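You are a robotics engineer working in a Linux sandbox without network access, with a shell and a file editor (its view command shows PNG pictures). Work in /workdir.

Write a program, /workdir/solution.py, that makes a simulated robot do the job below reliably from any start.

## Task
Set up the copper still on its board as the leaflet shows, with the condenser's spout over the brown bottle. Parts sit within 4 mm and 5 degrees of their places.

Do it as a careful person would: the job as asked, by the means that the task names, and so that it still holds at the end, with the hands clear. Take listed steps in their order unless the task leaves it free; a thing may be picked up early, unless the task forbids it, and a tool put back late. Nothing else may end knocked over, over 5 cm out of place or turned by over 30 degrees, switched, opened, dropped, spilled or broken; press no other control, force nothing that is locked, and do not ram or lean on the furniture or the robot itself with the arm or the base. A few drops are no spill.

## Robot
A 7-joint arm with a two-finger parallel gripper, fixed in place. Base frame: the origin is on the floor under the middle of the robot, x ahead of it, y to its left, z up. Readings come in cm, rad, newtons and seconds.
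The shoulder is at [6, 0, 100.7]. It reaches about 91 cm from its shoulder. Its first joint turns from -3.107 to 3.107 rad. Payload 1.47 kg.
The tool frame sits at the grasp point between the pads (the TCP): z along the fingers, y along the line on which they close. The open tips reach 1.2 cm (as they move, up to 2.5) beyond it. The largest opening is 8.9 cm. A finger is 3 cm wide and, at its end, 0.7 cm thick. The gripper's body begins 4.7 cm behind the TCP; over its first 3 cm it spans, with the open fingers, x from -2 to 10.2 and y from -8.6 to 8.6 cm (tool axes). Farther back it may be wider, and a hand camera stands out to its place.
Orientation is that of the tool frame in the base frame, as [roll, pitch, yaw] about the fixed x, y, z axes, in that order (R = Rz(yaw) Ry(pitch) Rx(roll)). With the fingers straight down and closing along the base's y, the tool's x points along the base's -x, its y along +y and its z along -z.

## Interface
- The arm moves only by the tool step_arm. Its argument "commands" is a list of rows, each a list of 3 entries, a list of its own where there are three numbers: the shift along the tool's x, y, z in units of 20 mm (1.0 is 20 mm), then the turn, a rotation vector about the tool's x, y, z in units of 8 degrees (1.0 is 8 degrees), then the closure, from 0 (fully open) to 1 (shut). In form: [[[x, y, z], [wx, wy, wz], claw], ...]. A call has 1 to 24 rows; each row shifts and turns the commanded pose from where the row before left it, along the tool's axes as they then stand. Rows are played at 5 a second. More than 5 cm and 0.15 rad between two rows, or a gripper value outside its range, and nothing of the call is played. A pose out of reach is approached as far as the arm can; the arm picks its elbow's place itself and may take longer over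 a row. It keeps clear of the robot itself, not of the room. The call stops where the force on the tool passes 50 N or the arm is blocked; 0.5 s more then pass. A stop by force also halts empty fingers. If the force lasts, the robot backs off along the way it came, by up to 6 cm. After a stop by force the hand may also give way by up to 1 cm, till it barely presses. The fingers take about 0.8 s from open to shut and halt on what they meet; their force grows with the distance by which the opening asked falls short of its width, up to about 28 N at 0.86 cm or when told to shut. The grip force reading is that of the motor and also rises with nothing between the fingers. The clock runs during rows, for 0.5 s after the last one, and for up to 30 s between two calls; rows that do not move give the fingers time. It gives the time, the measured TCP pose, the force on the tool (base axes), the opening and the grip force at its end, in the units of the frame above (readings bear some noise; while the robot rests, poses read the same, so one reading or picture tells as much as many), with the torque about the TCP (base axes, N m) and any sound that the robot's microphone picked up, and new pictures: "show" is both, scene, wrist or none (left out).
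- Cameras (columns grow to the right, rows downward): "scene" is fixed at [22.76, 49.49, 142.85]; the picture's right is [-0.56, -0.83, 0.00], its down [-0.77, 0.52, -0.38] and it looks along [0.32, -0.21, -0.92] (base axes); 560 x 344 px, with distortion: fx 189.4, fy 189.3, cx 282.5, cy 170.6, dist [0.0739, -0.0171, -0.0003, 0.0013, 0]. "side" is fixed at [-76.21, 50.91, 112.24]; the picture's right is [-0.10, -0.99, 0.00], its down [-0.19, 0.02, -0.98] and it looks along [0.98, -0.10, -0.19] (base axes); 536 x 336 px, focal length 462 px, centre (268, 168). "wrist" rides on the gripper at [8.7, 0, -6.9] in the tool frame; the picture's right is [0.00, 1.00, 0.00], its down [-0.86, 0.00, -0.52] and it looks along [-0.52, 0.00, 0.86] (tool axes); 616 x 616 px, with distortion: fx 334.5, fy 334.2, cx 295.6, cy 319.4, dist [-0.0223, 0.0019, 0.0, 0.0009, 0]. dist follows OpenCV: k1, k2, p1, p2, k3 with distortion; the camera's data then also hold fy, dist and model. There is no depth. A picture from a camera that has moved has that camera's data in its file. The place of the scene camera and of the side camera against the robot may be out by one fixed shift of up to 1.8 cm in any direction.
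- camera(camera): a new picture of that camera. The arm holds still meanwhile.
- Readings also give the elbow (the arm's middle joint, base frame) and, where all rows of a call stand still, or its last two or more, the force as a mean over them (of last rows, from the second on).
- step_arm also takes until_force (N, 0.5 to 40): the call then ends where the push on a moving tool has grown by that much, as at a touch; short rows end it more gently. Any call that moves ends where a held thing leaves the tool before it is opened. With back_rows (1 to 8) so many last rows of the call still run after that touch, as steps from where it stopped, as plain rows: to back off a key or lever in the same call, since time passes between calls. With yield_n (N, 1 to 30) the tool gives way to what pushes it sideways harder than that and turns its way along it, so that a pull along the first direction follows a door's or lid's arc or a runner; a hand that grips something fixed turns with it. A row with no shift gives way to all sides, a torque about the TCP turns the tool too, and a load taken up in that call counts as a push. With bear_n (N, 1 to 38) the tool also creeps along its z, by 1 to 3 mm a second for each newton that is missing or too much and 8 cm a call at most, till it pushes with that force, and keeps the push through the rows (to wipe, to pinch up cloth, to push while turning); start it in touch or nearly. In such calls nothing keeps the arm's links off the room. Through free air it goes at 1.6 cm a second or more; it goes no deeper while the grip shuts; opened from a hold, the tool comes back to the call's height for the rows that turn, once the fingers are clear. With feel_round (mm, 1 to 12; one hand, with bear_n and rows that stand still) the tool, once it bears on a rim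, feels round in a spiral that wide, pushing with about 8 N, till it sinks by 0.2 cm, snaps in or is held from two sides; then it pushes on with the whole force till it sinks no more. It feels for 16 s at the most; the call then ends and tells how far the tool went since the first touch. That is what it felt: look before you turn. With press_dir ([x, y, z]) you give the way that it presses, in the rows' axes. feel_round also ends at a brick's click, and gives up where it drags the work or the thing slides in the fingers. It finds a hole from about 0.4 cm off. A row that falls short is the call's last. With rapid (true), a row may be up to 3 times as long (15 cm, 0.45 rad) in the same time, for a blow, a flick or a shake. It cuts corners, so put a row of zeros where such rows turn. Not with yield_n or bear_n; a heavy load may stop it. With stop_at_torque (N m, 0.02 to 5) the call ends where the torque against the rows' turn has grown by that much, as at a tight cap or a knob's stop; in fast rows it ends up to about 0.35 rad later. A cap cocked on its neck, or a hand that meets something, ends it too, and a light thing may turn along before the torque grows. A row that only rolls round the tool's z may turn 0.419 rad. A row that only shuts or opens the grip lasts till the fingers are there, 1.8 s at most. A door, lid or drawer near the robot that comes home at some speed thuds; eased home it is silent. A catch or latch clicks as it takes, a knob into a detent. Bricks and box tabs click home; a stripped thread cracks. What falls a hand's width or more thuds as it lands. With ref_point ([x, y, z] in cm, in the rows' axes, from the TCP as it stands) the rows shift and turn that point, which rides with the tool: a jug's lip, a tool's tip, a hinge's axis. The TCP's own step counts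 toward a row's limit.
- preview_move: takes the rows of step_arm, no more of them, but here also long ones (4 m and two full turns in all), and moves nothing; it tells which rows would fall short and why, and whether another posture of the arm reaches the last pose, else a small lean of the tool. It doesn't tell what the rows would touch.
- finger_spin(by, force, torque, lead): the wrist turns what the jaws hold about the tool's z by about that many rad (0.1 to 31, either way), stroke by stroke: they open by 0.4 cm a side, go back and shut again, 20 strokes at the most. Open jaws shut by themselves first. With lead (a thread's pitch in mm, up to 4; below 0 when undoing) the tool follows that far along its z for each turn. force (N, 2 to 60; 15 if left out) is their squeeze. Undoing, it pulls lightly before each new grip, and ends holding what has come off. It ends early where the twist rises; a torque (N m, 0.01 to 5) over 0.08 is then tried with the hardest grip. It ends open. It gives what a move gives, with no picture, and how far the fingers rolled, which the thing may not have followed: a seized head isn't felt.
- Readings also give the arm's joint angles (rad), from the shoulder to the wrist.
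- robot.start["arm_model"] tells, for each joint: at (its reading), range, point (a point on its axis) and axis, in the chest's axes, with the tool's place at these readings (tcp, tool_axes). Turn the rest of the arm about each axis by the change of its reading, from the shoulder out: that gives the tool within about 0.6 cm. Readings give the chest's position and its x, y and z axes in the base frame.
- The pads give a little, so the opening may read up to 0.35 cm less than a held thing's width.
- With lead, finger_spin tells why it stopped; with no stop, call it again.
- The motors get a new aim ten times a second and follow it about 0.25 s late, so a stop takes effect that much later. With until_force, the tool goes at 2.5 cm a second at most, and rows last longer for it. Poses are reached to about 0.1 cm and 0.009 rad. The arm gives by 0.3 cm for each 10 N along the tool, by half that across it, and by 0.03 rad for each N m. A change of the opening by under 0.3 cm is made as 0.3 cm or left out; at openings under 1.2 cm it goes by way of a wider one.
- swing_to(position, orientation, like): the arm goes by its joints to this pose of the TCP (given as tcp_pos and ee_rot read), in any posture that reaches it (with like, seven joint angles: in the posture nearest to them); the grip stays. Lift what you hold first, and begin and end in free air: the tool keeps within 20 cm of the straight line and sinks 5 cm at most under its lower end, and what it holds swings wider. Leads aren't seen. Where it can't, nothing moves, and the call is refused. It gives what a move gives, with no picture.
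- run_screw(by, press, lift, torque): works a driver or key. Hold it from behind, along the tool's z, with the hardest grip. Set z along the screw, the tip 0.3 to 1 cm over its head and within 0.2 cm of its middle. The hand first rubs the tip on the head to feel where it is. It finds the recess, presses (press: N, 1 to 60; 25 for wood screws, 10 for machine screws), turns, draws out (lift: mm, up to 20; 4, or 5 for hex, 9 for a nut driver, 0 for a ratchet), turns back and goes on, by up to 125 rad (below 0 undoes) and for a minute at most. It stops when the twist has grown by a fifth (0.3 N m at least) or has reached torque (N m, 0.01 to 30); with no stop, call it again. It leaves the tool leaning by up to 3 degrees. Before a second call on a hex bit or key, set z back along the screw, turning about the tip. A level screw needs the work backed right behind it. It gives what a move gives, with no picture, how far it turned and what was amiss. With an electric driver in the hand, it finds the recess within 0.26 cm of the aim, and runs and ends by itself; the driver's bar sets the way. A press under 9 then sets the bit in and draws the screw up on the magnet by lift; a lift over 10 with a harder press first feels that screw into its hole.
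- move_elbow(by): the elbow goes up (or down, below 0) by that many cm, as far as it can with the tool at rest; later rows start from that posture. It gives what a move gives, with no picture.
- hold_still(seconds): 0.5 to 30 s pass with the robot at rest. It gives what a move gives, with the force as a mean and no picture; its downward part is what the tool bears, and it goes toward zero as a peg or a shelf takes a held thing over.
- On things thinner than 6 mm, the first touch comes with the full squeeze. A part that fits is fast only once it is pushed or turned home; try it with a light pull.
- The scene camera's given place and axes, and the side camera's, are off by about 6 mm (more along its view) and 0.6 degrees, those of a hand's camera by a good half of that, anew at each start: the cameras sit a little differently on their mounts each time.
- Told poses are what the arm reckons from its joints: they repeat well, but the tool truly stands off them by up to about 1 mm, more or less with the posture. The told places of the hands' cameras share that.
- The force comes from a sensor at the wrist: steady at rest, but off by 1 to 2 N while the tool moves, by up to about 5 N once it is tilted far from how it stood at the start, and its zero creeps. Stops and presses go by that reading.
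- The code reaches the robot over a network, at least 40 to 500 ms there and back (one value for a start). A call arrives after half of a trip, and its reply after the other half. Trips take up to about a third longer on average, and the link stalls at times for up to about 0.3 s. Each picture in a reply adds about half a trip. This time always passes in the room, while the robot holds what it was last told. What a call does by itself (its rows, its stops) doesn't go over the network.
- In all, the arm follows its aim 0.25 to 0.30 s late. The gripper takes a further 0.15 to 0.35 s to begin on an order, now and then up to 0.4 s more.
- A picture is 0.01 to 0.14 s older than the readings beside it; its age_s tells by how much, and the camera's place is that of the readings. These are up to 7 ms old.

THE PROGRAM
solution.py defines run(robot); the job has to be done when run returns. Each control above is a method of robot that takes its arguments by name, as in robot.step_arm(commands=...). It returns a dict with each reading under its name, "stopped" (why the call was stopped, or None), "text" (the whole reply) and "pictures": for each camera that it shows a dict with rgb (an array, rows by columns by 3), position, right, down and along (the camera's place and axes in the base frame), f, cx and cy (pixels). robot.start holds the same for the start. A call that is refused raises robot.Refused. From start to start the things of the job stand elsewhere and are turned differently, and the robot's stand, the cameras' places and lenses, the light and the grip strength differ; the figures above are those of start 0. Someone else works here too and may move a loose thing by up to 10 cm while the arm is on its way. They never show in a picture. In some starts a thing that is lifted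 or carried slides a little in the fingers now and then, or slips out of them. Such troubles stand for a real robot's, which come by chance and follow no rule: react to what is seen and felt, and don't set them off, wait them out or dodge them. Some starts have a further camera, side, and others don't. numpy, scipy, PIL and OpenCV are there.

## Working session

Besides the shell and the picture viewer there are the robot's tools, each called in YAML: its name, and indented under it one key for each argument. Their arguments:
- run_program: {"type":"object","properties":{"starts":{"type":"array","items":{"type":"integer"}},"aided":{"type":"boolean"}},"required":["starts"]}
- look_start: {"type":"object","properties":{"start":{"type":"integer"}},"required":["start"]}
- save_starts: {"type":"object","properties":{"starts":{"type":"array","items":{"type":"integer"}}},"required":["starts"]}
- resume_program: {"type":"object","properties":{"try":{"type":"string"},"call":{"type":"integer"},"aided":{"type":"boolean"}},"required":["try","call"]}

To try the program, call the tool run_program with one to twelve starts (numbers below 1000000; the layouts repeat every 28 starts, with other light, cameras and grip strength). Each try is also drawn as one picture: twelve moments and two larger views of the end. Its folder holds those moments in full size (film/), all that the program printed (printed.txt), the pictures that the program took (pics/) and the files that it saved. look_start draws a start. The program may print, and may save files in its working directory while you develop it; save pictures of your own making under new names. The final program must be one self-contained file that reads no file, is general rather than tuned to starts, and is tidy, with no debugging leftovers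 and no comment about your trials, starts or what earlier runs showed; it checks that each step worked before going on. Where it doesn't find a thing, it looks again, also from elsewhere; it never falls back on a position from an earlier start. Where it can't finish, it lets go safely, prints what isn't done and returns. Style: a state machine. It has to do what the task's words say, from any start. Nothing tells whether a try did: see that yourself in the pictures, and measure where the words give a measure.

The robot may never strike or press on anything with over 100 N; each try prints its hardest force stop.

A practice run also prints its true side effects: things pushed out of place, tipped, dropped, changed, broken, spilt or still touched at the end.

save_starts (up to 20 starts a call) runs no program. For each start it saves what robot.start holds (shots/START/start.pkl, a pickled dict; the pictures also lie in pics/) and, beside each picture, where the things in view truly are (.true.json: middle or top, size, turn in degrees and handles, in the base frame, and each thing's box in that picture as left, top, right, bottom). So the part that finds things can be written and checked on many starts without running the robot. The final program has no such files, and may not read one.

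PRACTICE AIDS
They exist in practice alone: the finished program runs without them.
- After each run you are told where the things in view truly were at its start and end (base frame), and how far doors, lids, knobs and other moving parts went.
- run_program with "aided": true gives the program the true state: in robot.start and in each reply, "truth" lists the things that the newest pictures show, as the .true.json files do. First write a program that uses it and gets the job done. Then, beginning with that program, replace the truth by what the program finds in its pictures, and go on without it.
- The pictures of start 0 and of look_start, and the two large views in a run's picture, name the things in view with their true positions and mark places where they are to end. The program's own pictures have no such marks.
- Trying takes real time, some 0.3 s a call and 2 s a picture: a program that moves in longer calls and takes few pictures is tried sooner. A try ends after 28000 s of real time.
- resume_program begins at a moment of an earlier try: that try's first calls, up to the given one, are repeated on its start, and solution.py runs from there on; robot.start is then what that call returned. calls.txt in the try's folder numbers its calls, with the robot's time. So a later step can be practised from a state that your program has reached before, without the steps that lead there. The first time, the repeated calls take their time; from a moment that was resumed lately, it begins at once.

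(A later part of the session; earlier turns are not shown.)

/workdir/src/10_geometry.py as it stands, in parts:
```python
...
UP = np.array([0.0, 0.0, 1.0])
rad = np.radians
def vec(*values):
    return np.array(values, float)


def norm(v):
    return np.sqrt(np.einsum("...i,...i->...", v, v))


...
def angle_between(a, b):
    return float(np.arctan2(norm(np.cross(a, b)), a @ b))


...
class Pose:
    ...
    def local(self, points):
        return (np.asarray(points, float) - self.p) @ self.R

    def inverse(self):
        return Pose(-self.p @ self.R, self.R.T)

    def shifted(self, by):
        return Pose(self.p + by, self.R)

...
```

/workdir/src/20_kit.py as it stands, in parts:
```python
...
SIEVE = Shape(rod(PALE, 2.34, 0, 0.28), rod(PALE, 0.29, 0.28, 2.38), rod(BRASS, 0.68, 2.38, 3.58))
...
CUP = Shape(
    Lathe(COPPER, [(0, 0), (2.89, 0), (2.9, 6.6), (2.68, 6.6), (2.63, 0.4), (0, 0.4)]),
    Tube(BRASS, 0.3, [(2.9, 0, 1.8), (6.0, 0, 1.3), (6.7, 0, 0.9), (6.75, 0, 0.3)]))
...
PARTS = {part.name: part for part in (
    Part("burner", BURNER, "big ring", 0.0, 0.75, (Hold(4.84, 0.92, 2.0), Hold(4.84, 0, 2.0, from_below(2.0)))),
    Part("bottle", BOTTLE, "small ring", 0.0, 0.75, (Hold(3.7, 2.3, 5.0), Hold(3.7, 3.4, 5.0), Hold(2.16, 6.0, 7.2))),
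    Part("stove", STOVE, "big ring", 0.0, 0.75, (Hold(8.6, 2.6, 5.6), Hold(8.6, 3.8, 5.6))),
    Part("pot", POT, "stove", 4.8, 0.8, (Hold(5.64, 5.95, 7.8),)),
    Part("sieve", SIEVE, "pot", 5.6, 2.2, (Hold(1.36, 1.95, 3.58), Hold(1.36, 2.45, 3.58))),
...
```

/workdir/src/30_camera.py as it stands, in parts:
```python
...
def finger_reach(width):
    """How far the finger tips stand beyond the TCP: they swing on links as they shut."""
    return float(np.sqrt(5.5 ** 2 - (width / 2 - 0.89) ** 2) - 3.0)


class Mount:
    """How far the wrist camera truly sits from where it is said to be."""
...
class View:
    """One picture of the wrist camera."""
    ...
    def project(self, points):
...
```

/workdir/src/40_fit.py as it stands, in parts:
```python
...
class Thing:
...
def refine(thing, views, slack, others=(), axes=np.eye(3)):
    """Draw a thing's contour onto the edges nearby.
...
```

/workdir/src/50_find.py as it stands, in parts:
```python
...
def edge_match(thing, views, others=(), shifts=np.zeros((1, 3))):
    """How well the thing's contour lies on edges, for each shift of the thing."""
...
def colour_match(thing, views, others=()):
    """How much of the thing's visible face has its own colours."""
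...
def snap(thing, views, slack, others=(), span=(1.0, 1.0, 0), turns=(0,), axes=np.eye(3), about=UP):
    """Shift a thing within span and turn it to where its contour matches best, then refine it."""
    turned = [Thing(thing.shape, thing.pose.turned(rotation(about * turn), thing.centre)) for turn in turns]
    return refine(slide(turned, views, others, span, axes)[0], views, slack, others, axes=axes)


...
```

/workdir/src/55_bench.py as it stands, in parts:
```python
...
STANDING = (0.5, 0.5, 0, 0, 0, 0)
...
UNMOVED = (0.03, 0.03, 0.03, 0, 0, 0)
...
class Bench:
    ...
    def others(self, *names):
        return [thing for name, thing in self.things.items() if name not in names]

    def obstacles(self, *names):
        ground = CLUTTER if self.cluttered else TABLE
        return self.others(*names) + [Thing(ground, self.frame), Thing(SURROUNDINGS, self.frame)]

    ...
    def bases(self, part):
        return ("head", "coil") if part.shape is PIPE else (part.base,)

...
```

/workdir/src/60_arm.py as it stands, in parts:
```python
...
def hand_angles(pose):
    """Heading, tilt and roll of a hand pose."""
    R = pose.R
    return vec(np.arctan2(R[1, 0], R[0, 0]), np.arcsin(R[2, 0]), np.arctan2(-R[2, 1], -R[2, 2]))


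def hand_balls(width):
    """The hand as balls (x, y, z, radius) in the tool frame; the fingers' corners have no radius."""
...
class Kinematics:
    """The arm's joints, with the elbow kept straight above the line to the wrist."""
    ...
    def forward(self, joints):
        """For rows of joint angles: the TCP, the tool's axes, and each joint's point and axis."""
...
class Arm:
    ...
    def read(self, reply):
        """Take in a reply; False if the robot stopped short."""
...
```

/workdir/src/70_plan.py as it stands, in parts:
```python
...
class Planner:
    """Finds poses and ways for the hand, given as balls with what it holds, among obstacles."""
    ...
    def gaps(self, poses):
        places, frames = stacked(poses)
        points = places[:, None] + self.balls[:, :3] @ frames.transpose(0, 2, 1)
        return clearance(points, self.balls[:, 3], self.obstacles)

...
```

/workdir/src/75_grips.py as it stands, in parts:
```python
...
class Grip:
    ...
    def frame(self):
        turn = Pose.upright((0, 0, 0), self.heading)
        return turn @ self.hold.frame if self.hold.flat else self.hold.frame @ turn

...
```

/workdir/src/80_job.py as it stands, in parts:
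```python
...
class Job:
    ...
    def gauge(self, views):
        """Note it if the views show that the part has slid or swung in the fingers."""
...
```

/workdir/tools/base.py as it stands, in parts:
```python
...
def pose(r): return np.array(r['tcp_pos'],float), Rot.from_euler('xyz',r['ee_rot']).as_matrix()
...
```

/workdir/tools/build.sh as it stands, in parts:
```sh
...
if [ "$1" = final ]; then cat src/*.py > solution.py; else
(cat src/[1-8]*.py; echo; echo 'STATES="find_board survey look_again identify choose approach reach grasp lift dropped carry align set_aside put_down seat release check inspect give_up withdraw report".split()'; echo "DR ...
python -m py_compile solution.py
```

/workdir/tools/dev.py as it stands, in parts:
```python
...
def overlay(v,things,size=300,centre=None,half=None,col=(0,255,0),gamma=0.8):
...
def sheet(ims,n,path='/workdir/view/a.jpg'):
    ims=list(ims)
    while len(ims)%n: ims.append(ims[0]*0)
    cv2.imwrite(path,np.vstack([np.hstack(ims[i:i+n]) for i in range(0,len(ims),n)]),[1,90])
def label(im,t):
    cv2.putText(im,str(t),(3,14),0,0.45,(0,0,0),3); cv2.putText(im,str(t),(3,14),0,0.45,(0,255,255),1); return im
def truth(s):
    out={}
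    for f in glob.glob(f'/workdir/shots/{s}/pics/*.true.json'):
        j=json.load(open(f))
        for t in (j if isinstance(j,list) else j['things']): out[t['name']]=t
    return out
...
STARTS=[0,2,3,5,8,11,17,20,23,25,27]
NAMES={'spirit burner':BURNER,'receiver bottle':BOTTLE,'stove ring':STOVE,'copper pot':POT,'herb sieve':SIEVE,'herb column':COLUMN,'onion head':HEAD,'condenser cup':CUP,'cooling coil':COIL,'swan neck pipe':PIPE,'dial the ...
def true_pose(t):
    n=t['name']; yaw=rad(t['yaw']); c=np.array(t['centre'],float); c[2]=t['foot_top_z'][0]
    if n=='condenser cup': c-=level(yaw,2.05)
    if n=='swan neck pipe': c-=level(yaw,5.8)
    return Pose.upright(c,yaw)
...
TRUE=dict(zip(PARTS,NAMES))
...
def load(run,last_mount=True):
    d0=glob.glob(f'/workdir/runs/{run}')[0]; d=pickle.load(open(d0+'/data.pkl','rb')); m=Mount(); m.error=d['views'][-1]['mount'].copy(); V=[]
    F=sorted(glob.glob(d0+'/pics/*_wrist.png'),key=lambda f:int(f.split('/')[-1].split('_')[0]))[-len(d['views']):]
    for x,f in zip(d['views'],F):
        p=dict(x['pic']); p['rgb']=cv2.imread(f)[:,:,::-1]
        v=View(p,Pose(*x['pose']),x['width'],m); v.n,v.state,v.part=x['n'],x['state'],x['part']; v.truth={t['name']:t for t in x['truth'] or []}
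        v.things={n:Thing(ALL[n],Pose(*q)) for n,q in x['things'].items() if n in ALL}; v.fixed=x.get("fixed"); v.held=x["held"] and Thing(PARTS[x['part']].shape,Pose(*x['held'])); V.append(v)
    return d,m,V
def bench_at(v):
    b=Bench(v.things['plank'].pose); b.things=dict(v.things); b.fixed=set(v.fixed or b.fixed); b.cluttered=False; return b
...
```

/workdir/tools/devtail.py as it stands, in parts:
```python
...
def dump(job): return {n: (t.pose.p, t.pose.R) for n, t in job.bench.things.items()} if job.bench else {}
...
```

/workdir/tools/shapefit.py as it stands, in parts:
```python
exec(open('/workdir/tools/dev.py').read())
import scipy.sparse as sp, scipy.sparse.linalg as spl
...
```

```bash
cd /workdir; sed -n '/choose.*sieve/,/reach .*column/p' runs/018_start3/log.txt | cut -c1-190 | grep -v "stopped in row.*touch" | head -60; cat > /tmp/a7.py <<'EOF'
exec(open('/workdir/tools/dev.py').read())
d,m,V=load('018_start3')
ims=[]
for v in V:
    if v.part=='sieve' and v.state in('reach','carry','seat','put_down'):
        t=Thing(SIEVE,v.tool@v.held.pose) if v.held else v.things['sieve']
        T=v.truth.get('herb sieve',{})
        print(v.n,v.state,np.degrees(hand_angles(v.tool)),'lean',np.degrees(t.pose.lean).round(),T.get('tilt'),t.centre-T.get('centre',0), edge_match(t,[v]))
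        ims.append(label(overlay(v,[(t.shape,t.pose)],300,v.project(t.centre),334*4.5/norm(v.pose.p-t.centre),gamma=.6),v.n))
sheet(ims[:12],4)
EOF
python /tmp/a7.py
```

```text
 142   307s choose    cpu  0.6 -> approach sieve cost 1.1 hand [-20.  20.  -0.]
 146   315s approach  cpu  1.0 -> reach sieve lean 0 err [ 0.06 -0.   -0.13] tilt 0 yaw 48 at [-7.99 18.68  0.  ]
 149   321s reach     cpu  0.3 -> grasp sieve lean 0 err [ 0.03 -0.01 -0.13] tilt 0 yaw 48 at [-8.02 18.67  0.  ]
 151   325s grasp     cpu  0.0 -> lift w 1.40
 152   326s lift      cpu  0.0 -> carry 
 157   334s carry     cpu  1.0 -> align 
 157   334s align     cpu  0.5 -> seat sieve lean 0 err [ 0.05 -0.06 -0.1 ] tilt 0 yaw 48 | pot lean 0 err [ 0.09 -0.03 -0.13] tilt 0 yaw -16
 198   414s seat      cpu  0.9 -> carry refit [ 0.47 -0.01 -0.84] off [-0.02 -0.06  4.19]
 202   419s carry     cpu  0.8 -> align 
 202   419s align     cpu  0.5 -> seat refit [-0.47 -0.01  1.18] sieve lean 0 err [0.2  0.   0.79] tilt 0 yaw 47 | pot lean 0 err [ 0.08 -0.03 -0.13] tilt 0 yaw -17
 244   500s seat      cpu  0.9 -> carry refit [ 0.89 -0.01 -1.5 ] off [ 0.02 -0.02  4.2 ]
 244   500s carry     cpu  0.0 -> set_aside 
 244   500s set_aside cpu  0.2 -> put_down 
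    #246 step_arm until None off [0.29 0.09 0.43] F [ 1.  -1.7  7. ] w 1.33 foot 2.44 | 
 249   509s put_down  cpu  0.6 -> release 
 251   513s release   cpu  0.1 -> check 
 252   513s check     cpu  0.2 -> choose sieve lean 0 err [ 0.02  0.06 -0.13] tilt 0 yaw 48 at [-9.54 29.04  0.  ]
 252   513s choose    cpu  0.6 -> approach sieve cost 0.0 hand [40. 10. -0.]
    #253 swing [0.54 0.17 0.3 ] -> [0.82 0.17 0.02]
 257   523s approach  cpu  1.4 -> reach sieve lean 0 err [ 0.08  0.11 -0.13] tilt 0 yaw 48 at [-9.47 29.1   0.  ]
 260   530s reach     cpu  0.3 -> grasp sieve lean 0 err [ 0.02  0.01 -0.13] tilt 0 yaw 48 at [-9.54 29.    0.  ]
 262   534s grasp     cpu  0.0 -> lift w 1.40
 263   535s lift      cpu  0.0 -> carry 
 268   543s carry     cpu  1.2 -> align 
 268   543s align     cpu  0.6 -> seat sieve lean 0 err [ 0.04 -0.07 -0.11] tilt 0 yaw 47 | pot lean 0 err [ 0.12 -0.06 -0.13] tilt 0 yaw -19
 272   556s seat      cpu  0.2 -> release off [0.12 0.03 0.01]
 274   560s release   cpu  0.0 -> check 
 275   560s check     cpu  0.2 -> choose sieve lean 0 err [ 0.06 -0.04 -0.13] tilt 0 yaw 48 at [-0.17  7.25 12.  ]
 275   560s choose    cpu  0.0 -> choose 
 275   560s choose    cpu  0.4 -> approach column cost 1.3 hand [-40.  10.  -0.]
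 281   572s approach  cpu  1.6 -> reach column lean 0 err [ 0.1  -0.05 -0.13] tilt 0 yaw 160 at [11.76 14.25  0.  ]
149 reach [-19.94  19.77  -0.09] lean 0.0 0 [ 0.06 -0.   -0.14] [0.35]
155 carry [10.2  19.71 -0.09] lean 0.0 0 [ 0.08 -0.04 -0.12] [0.38]
157 carry [10.2  19.71 -0.09] lean 0.0 0 [ 0.05 -0.06 -0.11] [0.37]
162 seat [10.2  19.77 -0.09] lean 0.0 0 [ 0.11 -0.08  0.31] [0.17]
179 seat [ 9.51 19.88  0.26] lean 0.0 0 [ 0.22 -0.    1.22] [0.2]
196 seat [10.14 19.82 -0.09] lean 0.0 0 [ 0.18 -0.04  1.33] [0.21]
200 carry [10.14 19.82 -0.03] lean 0.0 0 [ 0.17 -0.05  1.26] [0.18]
202 carry [10.2  19.88 -0.03] lean 0.0 0 [0.23 0.   1.95] [0.01]
208 seat [10.14 19.88 -0.09] lean 0.0 0 [0.17 0.05 0.63] [0.16]
225 seat [ 9.91 20.28  0.21] lean 0.0 0 [ 0.16 -0.04  1.41] [0.22]
242 seat [10.43 20.   -0.03] lean 0.0 0 [ 0.13 -0.03  1.31] [0.13]
247 put_down [-10.31  20.74   0.38] lean 1.0 0 [ 0.56 -0.08  2.3 ] [0.16]
260 reach [40.22 10.03 -0.09] lean 0.0 0 [ 0.08  0.11 -0.14] [0.27]
266 carry [40.22 10.14 -0.09] lean 0.0 0 [ 0.05 -0.07 -0.17] [0.38]
268 carry [40.22 10.14 -0.09] lean 0.0 0 [ 0.04 -0.07 -0.12] [0.38]
```

View /workdir/view/a.jpg

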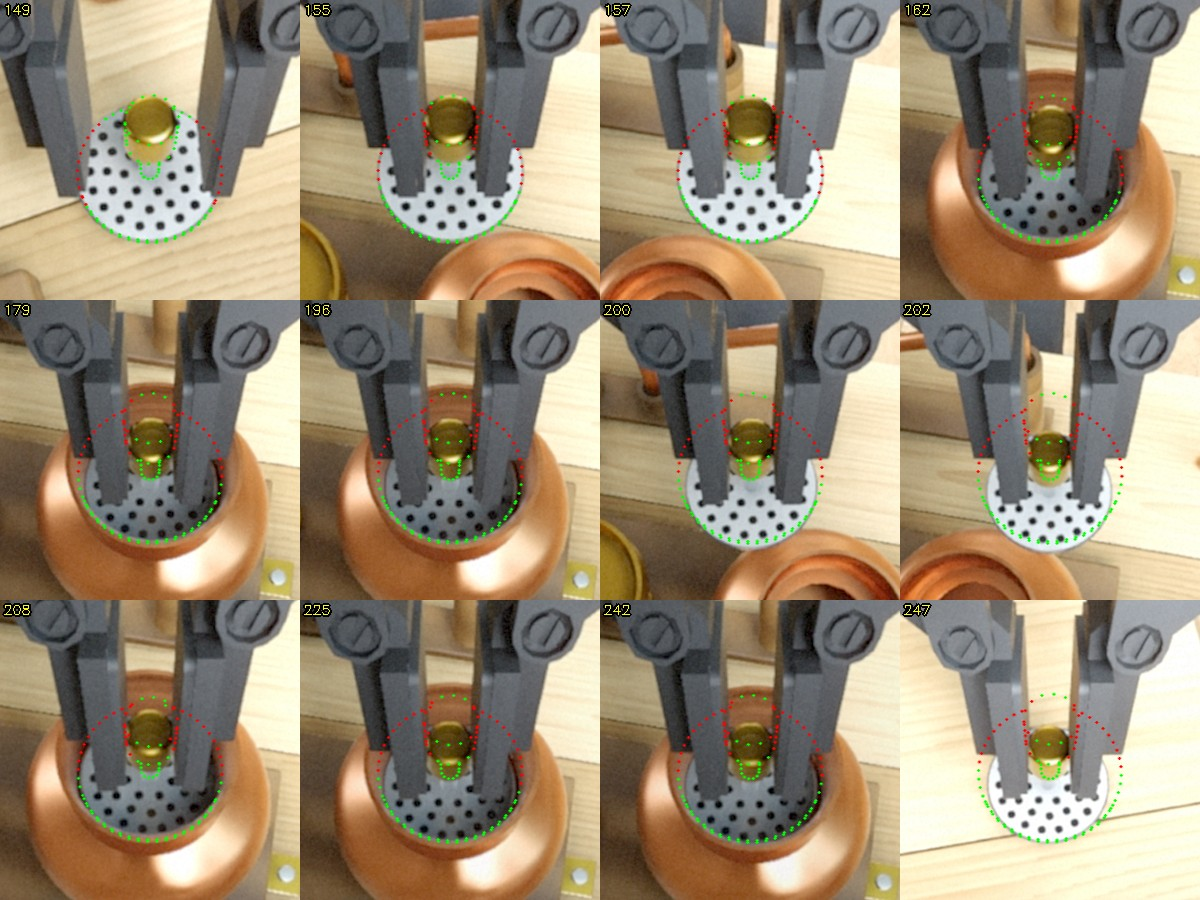

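```bash
cd /workdir; cat > tools/t_gauge.py <<'EOF'
exec(open('/workdir/tools/dev.py').read())
def cases():
    out=[]
    for r in sorted(glob.glob('/workdir/runs/01[6-9]_*')+glob.glob('/workdir/runs/02*_*')):
        try: d,m,V=load(r.split('/')[-1])
        except Exception as e: continue
        g=None
        for v in V:
            if v.state=='reach':
                g=None; T=v.truth.get(TRUE[v.part]); pick=v.tool
                ref=T and pick.local(vec(*T['centre']))
            if v.held and T and v.truth.get(TRUE[v.part]):
                g=g or v.held; true=v.tool.local(vec(*v.truth[TRUE[v.part]]['centre']))-ref
                out.append(dict(run=r.split('/')[-1],n=v.n,state=v.state,part=v.part,grasped=(g.pose.p,g.pose.R),pick=(pick.p,pick.R),true=true,tool=(v.tool.p,v.tool.R),tilt=v.truth[TRUE[v.part]].get('tilt')))
    return out
C=cases(); pickle.dump(C,open('/tmp/gauge.pkl','wb'))
for c in C:
    if norm(c['true']*[1,0,1])>.3: print(c['run'],c['n'],c['state'],c['part'],c['true'],'world',c['tool'][1]@(c['true']*[1,0,1]),c['tilt'])
print(len(C))
EOF
python tools/t_gauge.py | cut -c1-130
```

```text
016_start1 76 carry burner [-0.12 -0.1   0.49] world [-0.09 -0.07 -0.49] 0
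016_start1 80 carry burner [-0.08  0.    0.34] world [-0.06 -0.05 -0.34] 0
016_start6 218 carry cup [-0.38 -0.21  0.19] world [ 0.03 -0.37 -0.19] 2
016_start6 220 carry cup [-0.35 -0.23  0.16] world [ 0.03 -0.35 -0.16] 2
017_start20 242 carry cup [0.05 0.02 0.83] world [ 0.04 -0.03 -0.83] 3
017_start20 244 carry cup [0.04 0.04 0.79] world [ 0.04 -0.03 -0.79] 3
017_start20 250 seat cup [-0.08  0.03  1.53] world [-0.02  0.02 -1.53] 2
017_start20 324 carry thermometer [-0.34 -0.06  0.56] world [ 0.03  0.09 -0.65] 2
017_start20 327 carry thermometer [-0.4  -0.04  0.53] world [ 0.01  0.03 -0.66] 2
017_start20 333 seat thermometer [-0.38  0.    0.52] world [ 0.06  0.17 -0.62] 10
017_start3 66 carry bottle [-0.12  0.04  0.37] world [-0.07  0.2  -0.33] 0
017_start3 68 carry bottle [-0.07  0.11  0.35] world [-0.05  0.14 -0.32] 0
018_start1 299 carry thermometer [ 0.06 -0.12  0.45] world [ 0.05 -0.04 -0.45] 5
018_start1 302 carry thermometer [0.1  0.03 0.44] world [ 0.08 -0.06 -0.44] 5
018_start3 118 seat stove [ 0.02 -0.08  0.47] world [ 0.02  0.01 -0.47] 0
018_start3 162 seat sieve [-0.23  0.04  0.42] world [-0.07 -0.01 -0.47] 0
018_start3 179 seat sieve [-0.19  0.1   0.4 ] world [-0.04 -0.01 -0.44] 0
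018_start3 196 seat sieve [-0.18  0.06  0.52] world [ 0.   -0.   -0.55] 0
018_start3 200 carry sieve [-0.15  0.06  0.46] world [ 0.01  0.   -0.48] 0
018_start3 202 carry sieve [-0.45  0.1   1.08] world [-0.06 -0.01 -1.17] 0
018_start3 208 seat sieve [-0.41  0.15  1.04] world [-0.03 -0.01 -1.12] 0
018_start3 225 seat sieve [-0.46  0.07  1.13] world [-0.04 -0.   -1.22] 0
018_start3 242 seat sieve [-0.39  0.08  1.05] world [-0.01 -0.   -1.12] 0
018_start3 247 put_down sieve [-0.48  0.15  0.96] world [-0.11  0.03 -1.07] 0
336
```

```bash
cd /workdir; cat > /tmp/g1.py <<'EOF'
exec(open('/workdir/tools/dev.py').read())
C=pickle.load(open('/tmp/gauge.pkl','rb'))
def gauge(held,grasped,pick,view,others,swinging=False):
    hand=view.tool; V=[view]; pivot=hand(UP*finger_reach(view.width))
    thing=Thing(held.shape,hand@grasped.pose)
    then=hand.R@-pick.R[2]
    fits=[]
    for slid in np.arange(0,1.9,0.3):
        for down in [-UP]+[then]*bool(angle_between(then,-UP)>rad(15) and slid):
            t=Thing(thing.shape,thing.pose.shifted(slid*down))
            fits.append(snap(t,V,(0.1,0.03,0.1,0.003,0.02,0.003),others,(0.2,0,0.2),axes=hand.R))
    now=refine(Thing(held.shape,hand@held.pose),V,UNMOVED,others)
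    sc=lambda f:edge_match(f,V,others)[0]*np.sqrt(colour_match(f,V,others))
    fit=max(fits,key=sc)
    return (Thing(held.shape,hand.inverse()@fit.pose) if sc(fit)>1.3*sc(now) else held), sc(fit), sc(now)
run=None; E=[]; t0=time.time()
for c in C:
    if c['run']!=run: run=c['run']; d,m,V=load(run); V={v.n:v for v in V}; key=None
    v=V[c['n']]; g=Thing(PARTS[c['part']].shape,Pose(*c['grasped']))
    if key!=tuple(g.pose.p): key=tuple(g.pose.p); held=g
    b=bench_at(v); others=[b.things[n] for n in b.bases(PARTS[c['part']]) if n in b.things]
    new,s1,s0=gauge(held,g,Pose(*c['pick']),v,others)
    e=v.tool.R@((new.centre-g.centre-c['true'])*[1,0,1]); E.append(e)
    if norm(e)>.27 or new is not held: print(run,c['n'],c['state'],c['part'],'true',(v.tool.R@c['true'])[2].round(2),'err',e,'%.2f %.2f'%(s1,s0),'NEW' if new is not held else '')
    held=new
print(time.time()-t0,len(E))
EOF
python /tmp/g1.py
```

```text
016_start1 76 carry burner true -0.49 err [0.11 0.09 0.1 ] 0.21 -0.01 NEW
016_start1 237 carry cup true 0.03 err [-0.03  0.09 -0.05] 0.18 0.13 NEW
016_start6 150 carry column true 0.05 err [-0.    0.04  0.06] 0.23 0.16 NEW
016_start6 218 carry cup true -0.19 err [-0.02  0.21  0.37] 0.10 0.00 NEW
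016_start6 220 carry cup true -0.16 err [-0.01  0.13  0.41] 0.16 0.10 NEW
016_start8 242 carry cup true -0.1 err [ 0.   -0.03  0.07] 0.16 0.12 NEW
016_start8 321 carry thermometer true 0.1 err [-0.08 -0.13 -0.1 ] 0.25 0.17 NEW
017_start0 154 carry column true -0.04 err [ 0.09 -0.09  0.16] 0.35 0.22 NEW
017_start0 201 carry cup true -0.14 err [0.01 0.15 0.09] 0.14 0.02 NEW
017_start1 106 carry bottle true -0.24 err [-0.03  0.08  0.04] 0.28 0.03 NEW
017_start1 288 carry cup true 0.0 err [-0.02  0.04  0.01] 0.20 0.15 NEW
017_start20 242 carry cup true -0.83 err [-0.07  0.05  0.12] 0.20 0.08 NEW
017_start20 250 seat cup true -1.53 err [-0.03  0.02  0.22] 0.14 0.05 NEW
017_start20 324 carry thermometer true -0.65 err [ 0.04  0.11 -0.2 ] 0.29 0.04 NEW
017_start3 66 carry bottle true -0.33 err [ 0.01 -0.04 -0.07] 0.24 0.06 NEW
018_start1 225 carry cup true -0.07 err [-0.05  0.13  0.  ] 0.16 0.11 NEW
018_start1 299 carry thermometer true -0.45 err [-0.17  0.14 -0.05] 0.22 -0.03 NEW
018_start3 47 put_down thermometer true -0.1 err [-0.08  0.05 -0.2 ] 0.19 0.10 NEW
018_start3 118 seat stove true -0.47 err [-0.02 -0.02  0.09] 0.34 -0.00 NEW
018_start3 162 seat sieve true -0.47 err [0.07 0.01 0.47] 0.15 0.12 
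018_start3 179 seat sieve true -0.44 err [0.16 0.03 0.25] 0.13 0.10 NEW
018_start3 196 seat sieve true -0.55 err [0.11 0.02 0.35] 0.15 0.15 
018_start3 200 carry sieve true -0.48 err [0.1  0.02 0.28] 0.32 0.29 
018_start3 202 carry sieve true -1.17 err [-0.09 -0.02 -0.45] 0.36 0.24 NEW
018_start3 208 seat sieve true -1.12 err [-0.11 -0.02 -0.5 ] 0.15 0.13 
018_start3 225 seat sieve true -1.22 err [-0.1  -0.02 -0.39] 0.13 0.10 
018_start3 242 seat sieve true -1.12 err [-0.14 -0.03 -0.5 ] 0.13 0.13 
018_start3 247 put_down sieve true -1.07 err [-0.02  0.01 -0.55] 0.33 0.30 
018_start3 439 carry thermometer true 0.06 err [-0.06  0.17  0.16] 0.15 0.09 NEW
120.72387862205505 336
```

```bash
cd /workdir; sed -n '/choose.*approach cup/,/check.*cup/p' runs/016_start6/log.txt | cut -c1-190 | head -20; cat > /tmp/a8.py <<'EOF'
exec(open('/workdir/tools/dev.py').read())
d,m,V=load('016_start6')
ims=[]
for v in V:
    if v.part=='cup' and v.state in('reach','carry','seat','put_down'):
        t=Thing(CUP,v.tool@v.held.pose) if v.held else v.things['cup']
        T=v.truth.get('condenser cup',{})
        print(v.n,v.state,np.degrees(hand_angles(v.tool)),'lean',np.degrees(t.pose.lean).round(),T.get('tilt'),t.pose.p-true_pose(T).p,np.degrees(t.pose.yaw),T['yaw'], edge_match(t,[v]))
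        ims.append(label(overlay(v,[(t.shape,t.pose)],400,gamma=.6),v.n))
sheet(ims[:3],3)
d,m,V=load('018_start3')
b=bench_at([v for v in V if v.n>280][0]); kin=Kinematics(d['start'])
names=list(b.things)+['table','sur']
for c in d['calls']:
    if 279<=c['n']<=288:
        P=Pose(*c['pose']); A=Pose(*c['aim']); B=hand_balls(c['width']); G=Planner(kin,B,b.obstacles()).gaps([P])[:,0]
        _,_,pts,ax=kin.forward(np.array([c['joints']])); 
        print(c['n'],c['state'],c['stopped'] and 'stop',b.frame.local(P.p),P.p-A.p,np.degrees(hand_angles(P)).round(),c['force'],np.array(c['joints']),{n:round(float(x),2) for n,x in zip(names,G) if x<1.5},'wrist',b.frame.local(pts[0,5]))
EOF
python /tmp/a8.py
```

```text
 182   333s choose    cpu  0.5 -> approach cup cost 0.5 hand [-63.   0.  -0.]
 186   341s approach  cpu  0.9 -> reach cup lean 0 err [ 0.03 -0.01 -0.08] tilt 0 yaw -0 at [-10.81 -20.47   0.  ]
 189   346s reach     cpu  0.2 -> grasp cup lean 0 err [ 0.02 -0.01 -0.08] tilt 0 yaw -0 at [-10.81 -20.45   0.  ]
 191   349s grasp     cpu  0.0 -> lift w 5.75
 192   350s lift      cpu  0.0 -> carry 
    #193 step_arm until None off [ 2.82 -5.12 -6.08] F [0.1 0.3 0.3] w 4.69 foot 6.65 | stopped in row 8: the held thing left the tool; the commanded pose is now the measured one
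 193   353s carry     cpu  0.4 -> dropped 
 194   355s dropped   cpu  0.0 -> look_again  missing ['cup']
    #201 swing [ 0.9  -0.41 -0.32] -> [ 0.58 -0.39  0.01]
 203   369s look_again cpu  1.6 -> identify 
 203   369s identify  cpu  0.9 -> choose missing [] fallen []
 203   369s choose    cpu  0.5 -> approach cup cost 0.2 hand [-37.   0.  -0.]
 209   383s approach  cpu  1.9 -> reach cup lean 0 err [ 0.18 -0.04 -0.08] tilt 2 yaw -0 at [-10.38 -16.5    0.  ]
 212   389s reach     cpu  0.2 -> grasp cup lean 0 err [ 0.16 -0.03 -0.08] tilt 2 yaw 0 at [-10.39 -16.47   0.  ]
 214   392s grasp     cpu  0.0 -> lift w 5.75
 215   394s lift      cpu  0.0 -> carry 
 220   402s carry     cpu  0.7 -> align 
 220   402s align     cpu  0.4 -> seat refit [-0.57  0.05 -0.1 ] cup lean 1 err [ 0.06 -0.22  0.12] tilt 2 yaw 6 | stand lean 0 
    #223 step_arm until 7.0 off [-0.01  0.01  0.68] F [-0.2 -0.3  0.4] w 5.71 foot 9.78 | stopped in row 23: touch; the commanded pose now lies on the row's line, as far along as the tool go
 223   411s seat      cpu  0.2 -> release off [-0.01  0.01  0.08]
189 reach [-63.25   0.11  -0.21] lean 0.0 0 [ 0.03 -0.01 -0.08] 156.53601521232477 157.0 [0.31]
212 reach [-36.21   0.11   0.09] lean 0.0 2 [ 0.18 -0.04 -0.08] -176.13745268564432 -176.0 [0.04]
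218 carry [94.19  0.23 -0.03] lean 0.0 2 [-0.03  0.38  0.05] -45.47860360368916 -51.0 [-0.01]
220 carry [94.6   0.23 -0.02] lean 0.0 2 [-0.03  0.35  0.02] -45.07748805884318 -51.0 [-0.05]
241 reach [68.7  10.08  0.09] lean 0.0 0 [ 0.11 -0.05 -0.03] -51.5680068410593 -51.0 [0.24]
246 carry [74.48 10.2   0.03] lean 0.0 0 [ 0.02 -0.09  0.03] -45.46576269366621 -45.0 [0.22]
248 carry [74.89 10.08 -0.02] lean 0.0 0 [-0.05 -0.04 -0.02] -45.07482183448247 -45.0 [0.21]
279 approach None [ 2.07 20.58 10.67] [-0.11  0.   -0.02] [-40.  10.  -0.] [0.1, 0.2, -0.2] [ 0.73  0.42 -0.23  1.92 -0.1   0.76  1.29] {} wrist [-7.37 19.09 34.69]
280 approach None [ 9.   16.66  9.15] [-0.11  0.07 -0.04] [-40.  10.  -0.] [-0.2, 0.4, 0.1] [ 0.6   0.58 -0.23  1.73 -0.04  0.78  1.14] {'leaflet': 1.41, 'sur': 1.0} wrist [-0.9  16.05 32.97]
282 reach None [ 8.97 16.56  9.13] [-0.1   0.06 -0.06] [-40.  10.  -0.] [-0.1, 0.3, -0.1] [ 0.6   0.57 -0.23  1.73 -0.04  0.77  1.14] {'leaflet': 1.29, 'sur': 1.03} wrist [-0.99 15.99 33.01]
283 reach None [11.6  14.36  4.27] [-0.1   0.07 -0.01] [-40.  10.  -0.] [0.2, 0.2, -0.2] [ 0.53  0.71 -0.22  1.67 -0.02  0.7   1.09] {'leaflet': 1.36, 'column': 0.73, 'pot': 0.74, 'sur': 0.88} wrist [ 1.43 14.21 27.95]
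285 reach None [ 9.03 16.53  9.18] [-0.04  0.03 -0.01] [-40.  10.  -0.] [0.0, 0.1, -0.2] [ 0.6   0.57 -0.23  1.73 -0.04  0.78  1.14] {'leaflet': 1.27, 'sur': 0.96} wrist [-0.99 15.99 33.01]
286 look_again None [ 7.98 16.93 11.91] [-0.56 -0.02 -1.22] [-40.   7.  -1.] [-3.1, 1.5, -17.5] [ 0.59  0.52 -0.21  1.71 -0.02  0.88  1.12] {'leaflet': 1.49, 'sur': -0.92} wrist [-1.01 16.17 36.2 ]
287 look_again None [ 7.97 16.97 11.91] [-0.57  0.02 -1.22] [-40.   7.  -1.] [-3.1, 1.6, -17.9] [ 0.59  0.52 -0.21  1.71 -0.02  0.88  1.12] {'leaflet': 1.48, 'sur': -0.88} wrist [-1.05 16.14 36.11]
288 look_again None [ 7.45 17.85 21.02] [-0.02  0.01  0.01] [-40.  10.   0.] [0.3, 0.3, -0.4] [ 0.64  0.39 -0.24  1.65 -0.07  1.04  1.16] {} wrist [-2.57 17.1  44.81]
```

View /workdir/view/a.jpg

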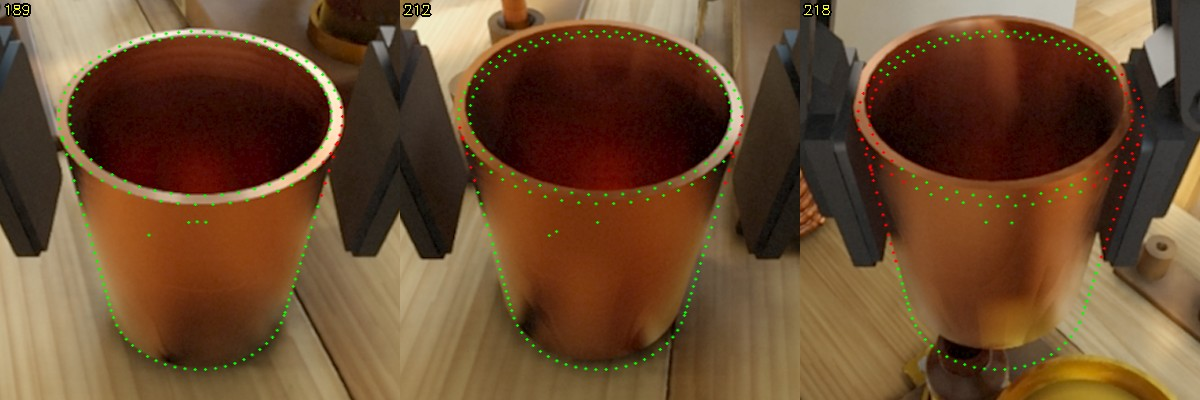

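```bash
cd /workdir; cat > /tmp/a9.py <<'EOF'
exec(open('/workdir/tools/dev.py').read())
d,m,V=load('018_start3')
ims=[]
for v in V:
    if v.part=='column' and v.state in('reach','approach'):
        b=bench_at(v); t=v.things['column']; o=b.others('column'); f=snap(t,[v],STANDING,o,(.5,.5,0)); T=v.truth.get('herb column')
        print(v.n,v.state,edge_match(f,[v],o),colour_match(f,[v],o),T and t.centre-T['centre'])
        ims.append(label(overlay(v,[(t.shape,t.pose)],300,gamma=.6),v.n))
ims=ims[:4]
d,m,V=load('018_start20')
for v in V:
    if v.part=='thermometer' and v.state in('reach','approach') and v.n<100:
        t=v.things['thermometer'];T=v.truth.get('dial thermometer'); b=bench_at(v)
        print(v.n,v.state,T and (t.centre-T['centre'],T['tilt']),np.degrees(t.pose.lean).round(),b.frame.local(t.centre),b.frame.R.T@t.pose.axis)
        if v.n<40 or v.n>84: ims.append(label(overlay(v,[(t.shape,t.pose)],300,v.project(t.centre),334*5/norm(v.pose.p-t.centre),gamma=.6),v.n))
sheet(ims[:12],4)
names=list(b.things)+['table','sur']; kin=Kinematics(d['start'])
for c in d['calls']:
    if c['state']=='reach' and c['until'] and c['n']<100:
        b=bench_at([v for v in V if v.n>c['n']-4][0])
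        for P in Pose(*c['pose']),Pose(*c['aim']):
            B=hand_balls(c['width']); G=Planner(kin,B,b.obstacles()).gaps([P])[:,0]
            print(c['n'],c['stopped'] and 'stop',b.frame.local(P.p),np.degrees(hand_angles(P)).round(),c['force'],{n:round(float(x),2) for n,x in zip(list(b.things)+['table','sur'],G) if x<1.5})
EOF
python /tmp/a9.py
```

```text
277 approach [0.38] 0.5482123250539959 [ 0.15  0.03 -0.13]
281 approach [0.31] 0.7266387780003083 [ 0.15  0.03 -0.13]
284 reach [0.01] 0.006416252159853596 [-6.5  -1.35 -0.13]
298 approach [0.42] 0.5971479589438017 [ 0.16  0.01 -0.13]
300 approach [0.42] 0.6371395389391631 [ 0.16  0.01 -0.13]
302 approach [0.38] 0.7070456336432562 [ 0.07 -0.07 -0.13]
305 reach [0.31] 0.7761259794428521 [ 0.09 -0.08 -0.13]
29 approach (array([ 0.11, -0.07,  0.  ]), 37) 38.0 [-6.28 -0.4   1.96] [ 0.61 -0.01  0.79]
32 approach (array([ 0.11, -0.07,  0.  ]), 37) 38.0 [-6.28 -0.4   1.96] [ 0.61 -0.01  0.79]
35 approach (array([ 0.08, -0.14,  0.06]), 37) 41.0 [-6.35 -0.41  2.02] [0.66 0.05 0.75]
49 approach (array([ 0.14, -0.13,  0.04]), 37) 40.0 [-6.3  -0.45  1.99] [0.64 0.05 0.76]
51 approach (array([ 0.14, -0.13,  0.04]), 37) 40.0 [-6.3  -0.45  1.99] [0.64 0.05 0.76]
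54 approach (array([ 0.09, -0.14,  0.03]), 37) 42.0 [-6.35 -0.43  1.98] [0.66 0.05 0.75]
68 approach (array([ 0.1 , -0.1 ,  0.02]), 37) 40.0 [-6.31 -0.41  1.98] [0.64 0.04 0.77]
70 approach (array([ 0.1 , -0.1 ,  0.02]), 37) 40.0 [-6.31 -0.41  1.98] [0.64 0.04 0.77]
73 approach (array([ 0.07, -0.13,  0.04]), 37) 42.0 [-6.35 -0.4   2.  ] [0.66 0.04 0.75]
37 stop [-5.97  0.    5.78] [42. -1. -7.] [0.0, 0.2, 0.2] {'plank': 1.49, 'stand': 0.63, 'thermometer': 0.85}
37 stop [-5.56 -0.09  4.9 ] [42. -1. -7.] [0.0, 0.2, 0.2] {'plank': 0.6, 'stand': 0.2, 'thermometer': 0.84}
56 stop [-6.34 -0.11  5.83] [44. -1. -4.] [-0.2, -0.2, 0.6] {'stand': 0.81, 'thermometer': 0.87}
56 stop [-5.88 -0.23  4.71] [44. -1. -4.] [-0.2, -0.2, 0.6] {'plank': 0.53, 'stand': 0.35, 'thermometer': 0.85}
75 stop [-6.28 -0.08  5.61] [43. -2. -5.] [0.0, 0.2, 0.2] {'plank': 1.38, 'stand': 0.84, 'thermometer': 0.84}
75 stop [-5.88 -0.17  4.59] [43. -2. -5.] [0.0, 0.2, 0.2] {'plank': 0.36, 'stand': 0.46, 'thermometer': 0.8}
91 None [-17.32  16.04   3.23] [85. -0.  0.] [-0.1, 0.2, 0.4] {'burner': 0.82, 'table': 1.23}
91 None [-17.37  16.08   3.2 ] [85.  0. -0.] [-0.1, 0.2, 0.4] {'burner': 0.8, 'table': 1.22}
```

View /workdir/view/a.jpg

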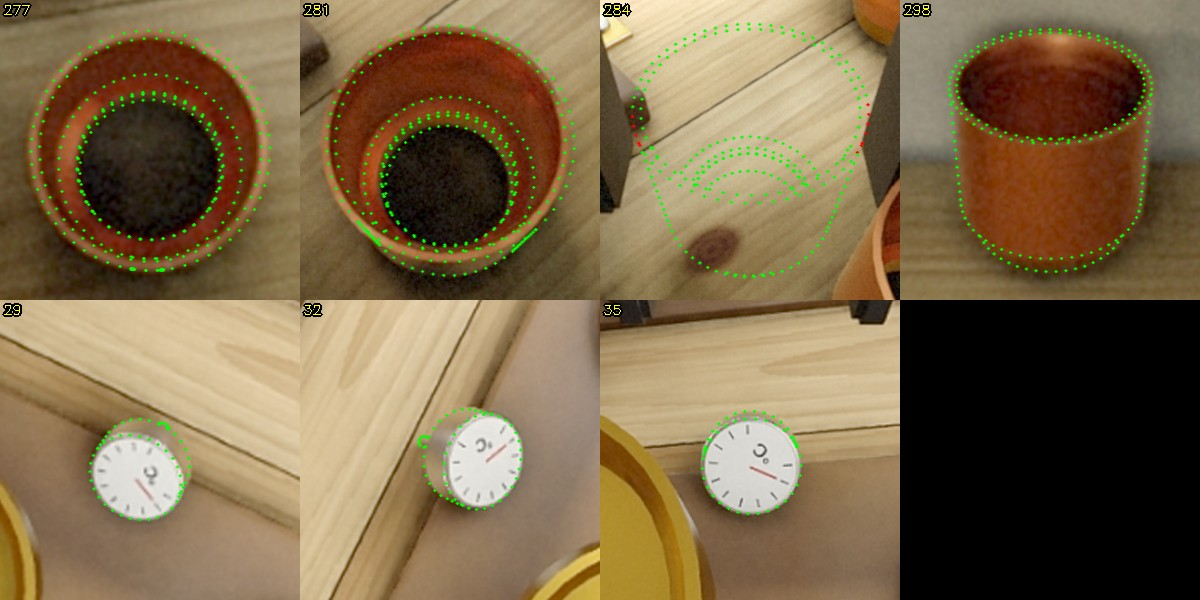

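```bash
cd /workdir; ls runs/018_start20/film | head -30; ls runs/005_start1/pics | head -20; ls runs/006_start1/pics | grep -v wrist | head; python - <<'EOF'
import cv2,glob
for f in sorted(glob.glob('/workdir/runs/018_start20/film/*'))[:3]: print(f,cv2.imread(f).shape)
EOF
```

```text
00_0s.png
01_28s.png
02_70s.png
03_110s.png
04_141s.png
05_183s.png
06_231s.png
07_289s.png
08_372s.png
09_528s.png
10_656s.png
11_777s.png
000_scene.json
000_scene.png
000_side.json
000_side.png
000_wrist.json
000_wrist.png
005_wrist.json
005_wrist.png
009_wrist.json
009_wrist.png
014_wrist.json
014_wrist.png
019_wrist.json
019_wrist.png
024_wrist.json
024_wrist.png
029_wrist.json
029_wrist.png
034_wrist.json
034_wrist.png
000_scene.json
000_scene.png
000_side.json
000_side.png
/workdir/runs/018_start20/film/00_0s.png (400, 640, 3)
/workdir/runs/018_start20/film/01_28s.png (400, 640, 3)
/workdir/runs/018_start20/film/02_70s.png (400, 640, 3)
```

```bash
cd /workdir; cat > /tmp/h1.py <<'EOF'
exec(open('/workdir/tools/dev.py').read())
ims=[]
for s in (0,1,2,3,5,8):
    st=pickle.load(open(f'/workdir/shots/{s}/start.pkl','rb')); P=Pose(st['tcp_pos'],Rotation.from_euler('xyz',st['ee_rot']).as_matrix())
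    for cam in ('side','scene'):
        if cam not in st['pictures']: continue
        v=View(st['pictures'][cam],P,8.87,Mount()); c=P((3,0,-7)); d=norm(v.pose.p-c); half=v.K[0,0]*11/d; size=400
        uv=v.project(c); k=size/(2*half)
        im=overlay(v,[],size,uv,half,gamma=.5)
        for b in hand_balls(8.87)[:2]:
            q=(uv-v.project(P(b[:3])))*k+size/2; cv2.circle(im,tuple(q.astype(int).tolist()),int(b[3]*v.K[0,0]/norm(v.pose.p-P(b[:3]))*k),(0,255,0),1)
        ims.append(label(im[::-1,::-1].copy(),'%d %s %s'%(s,cam,P.local(v.pose.p).round())))
sheet(ims[:9],3)
EOF
python /tmp/h1.py
```

```text
(no output)
```

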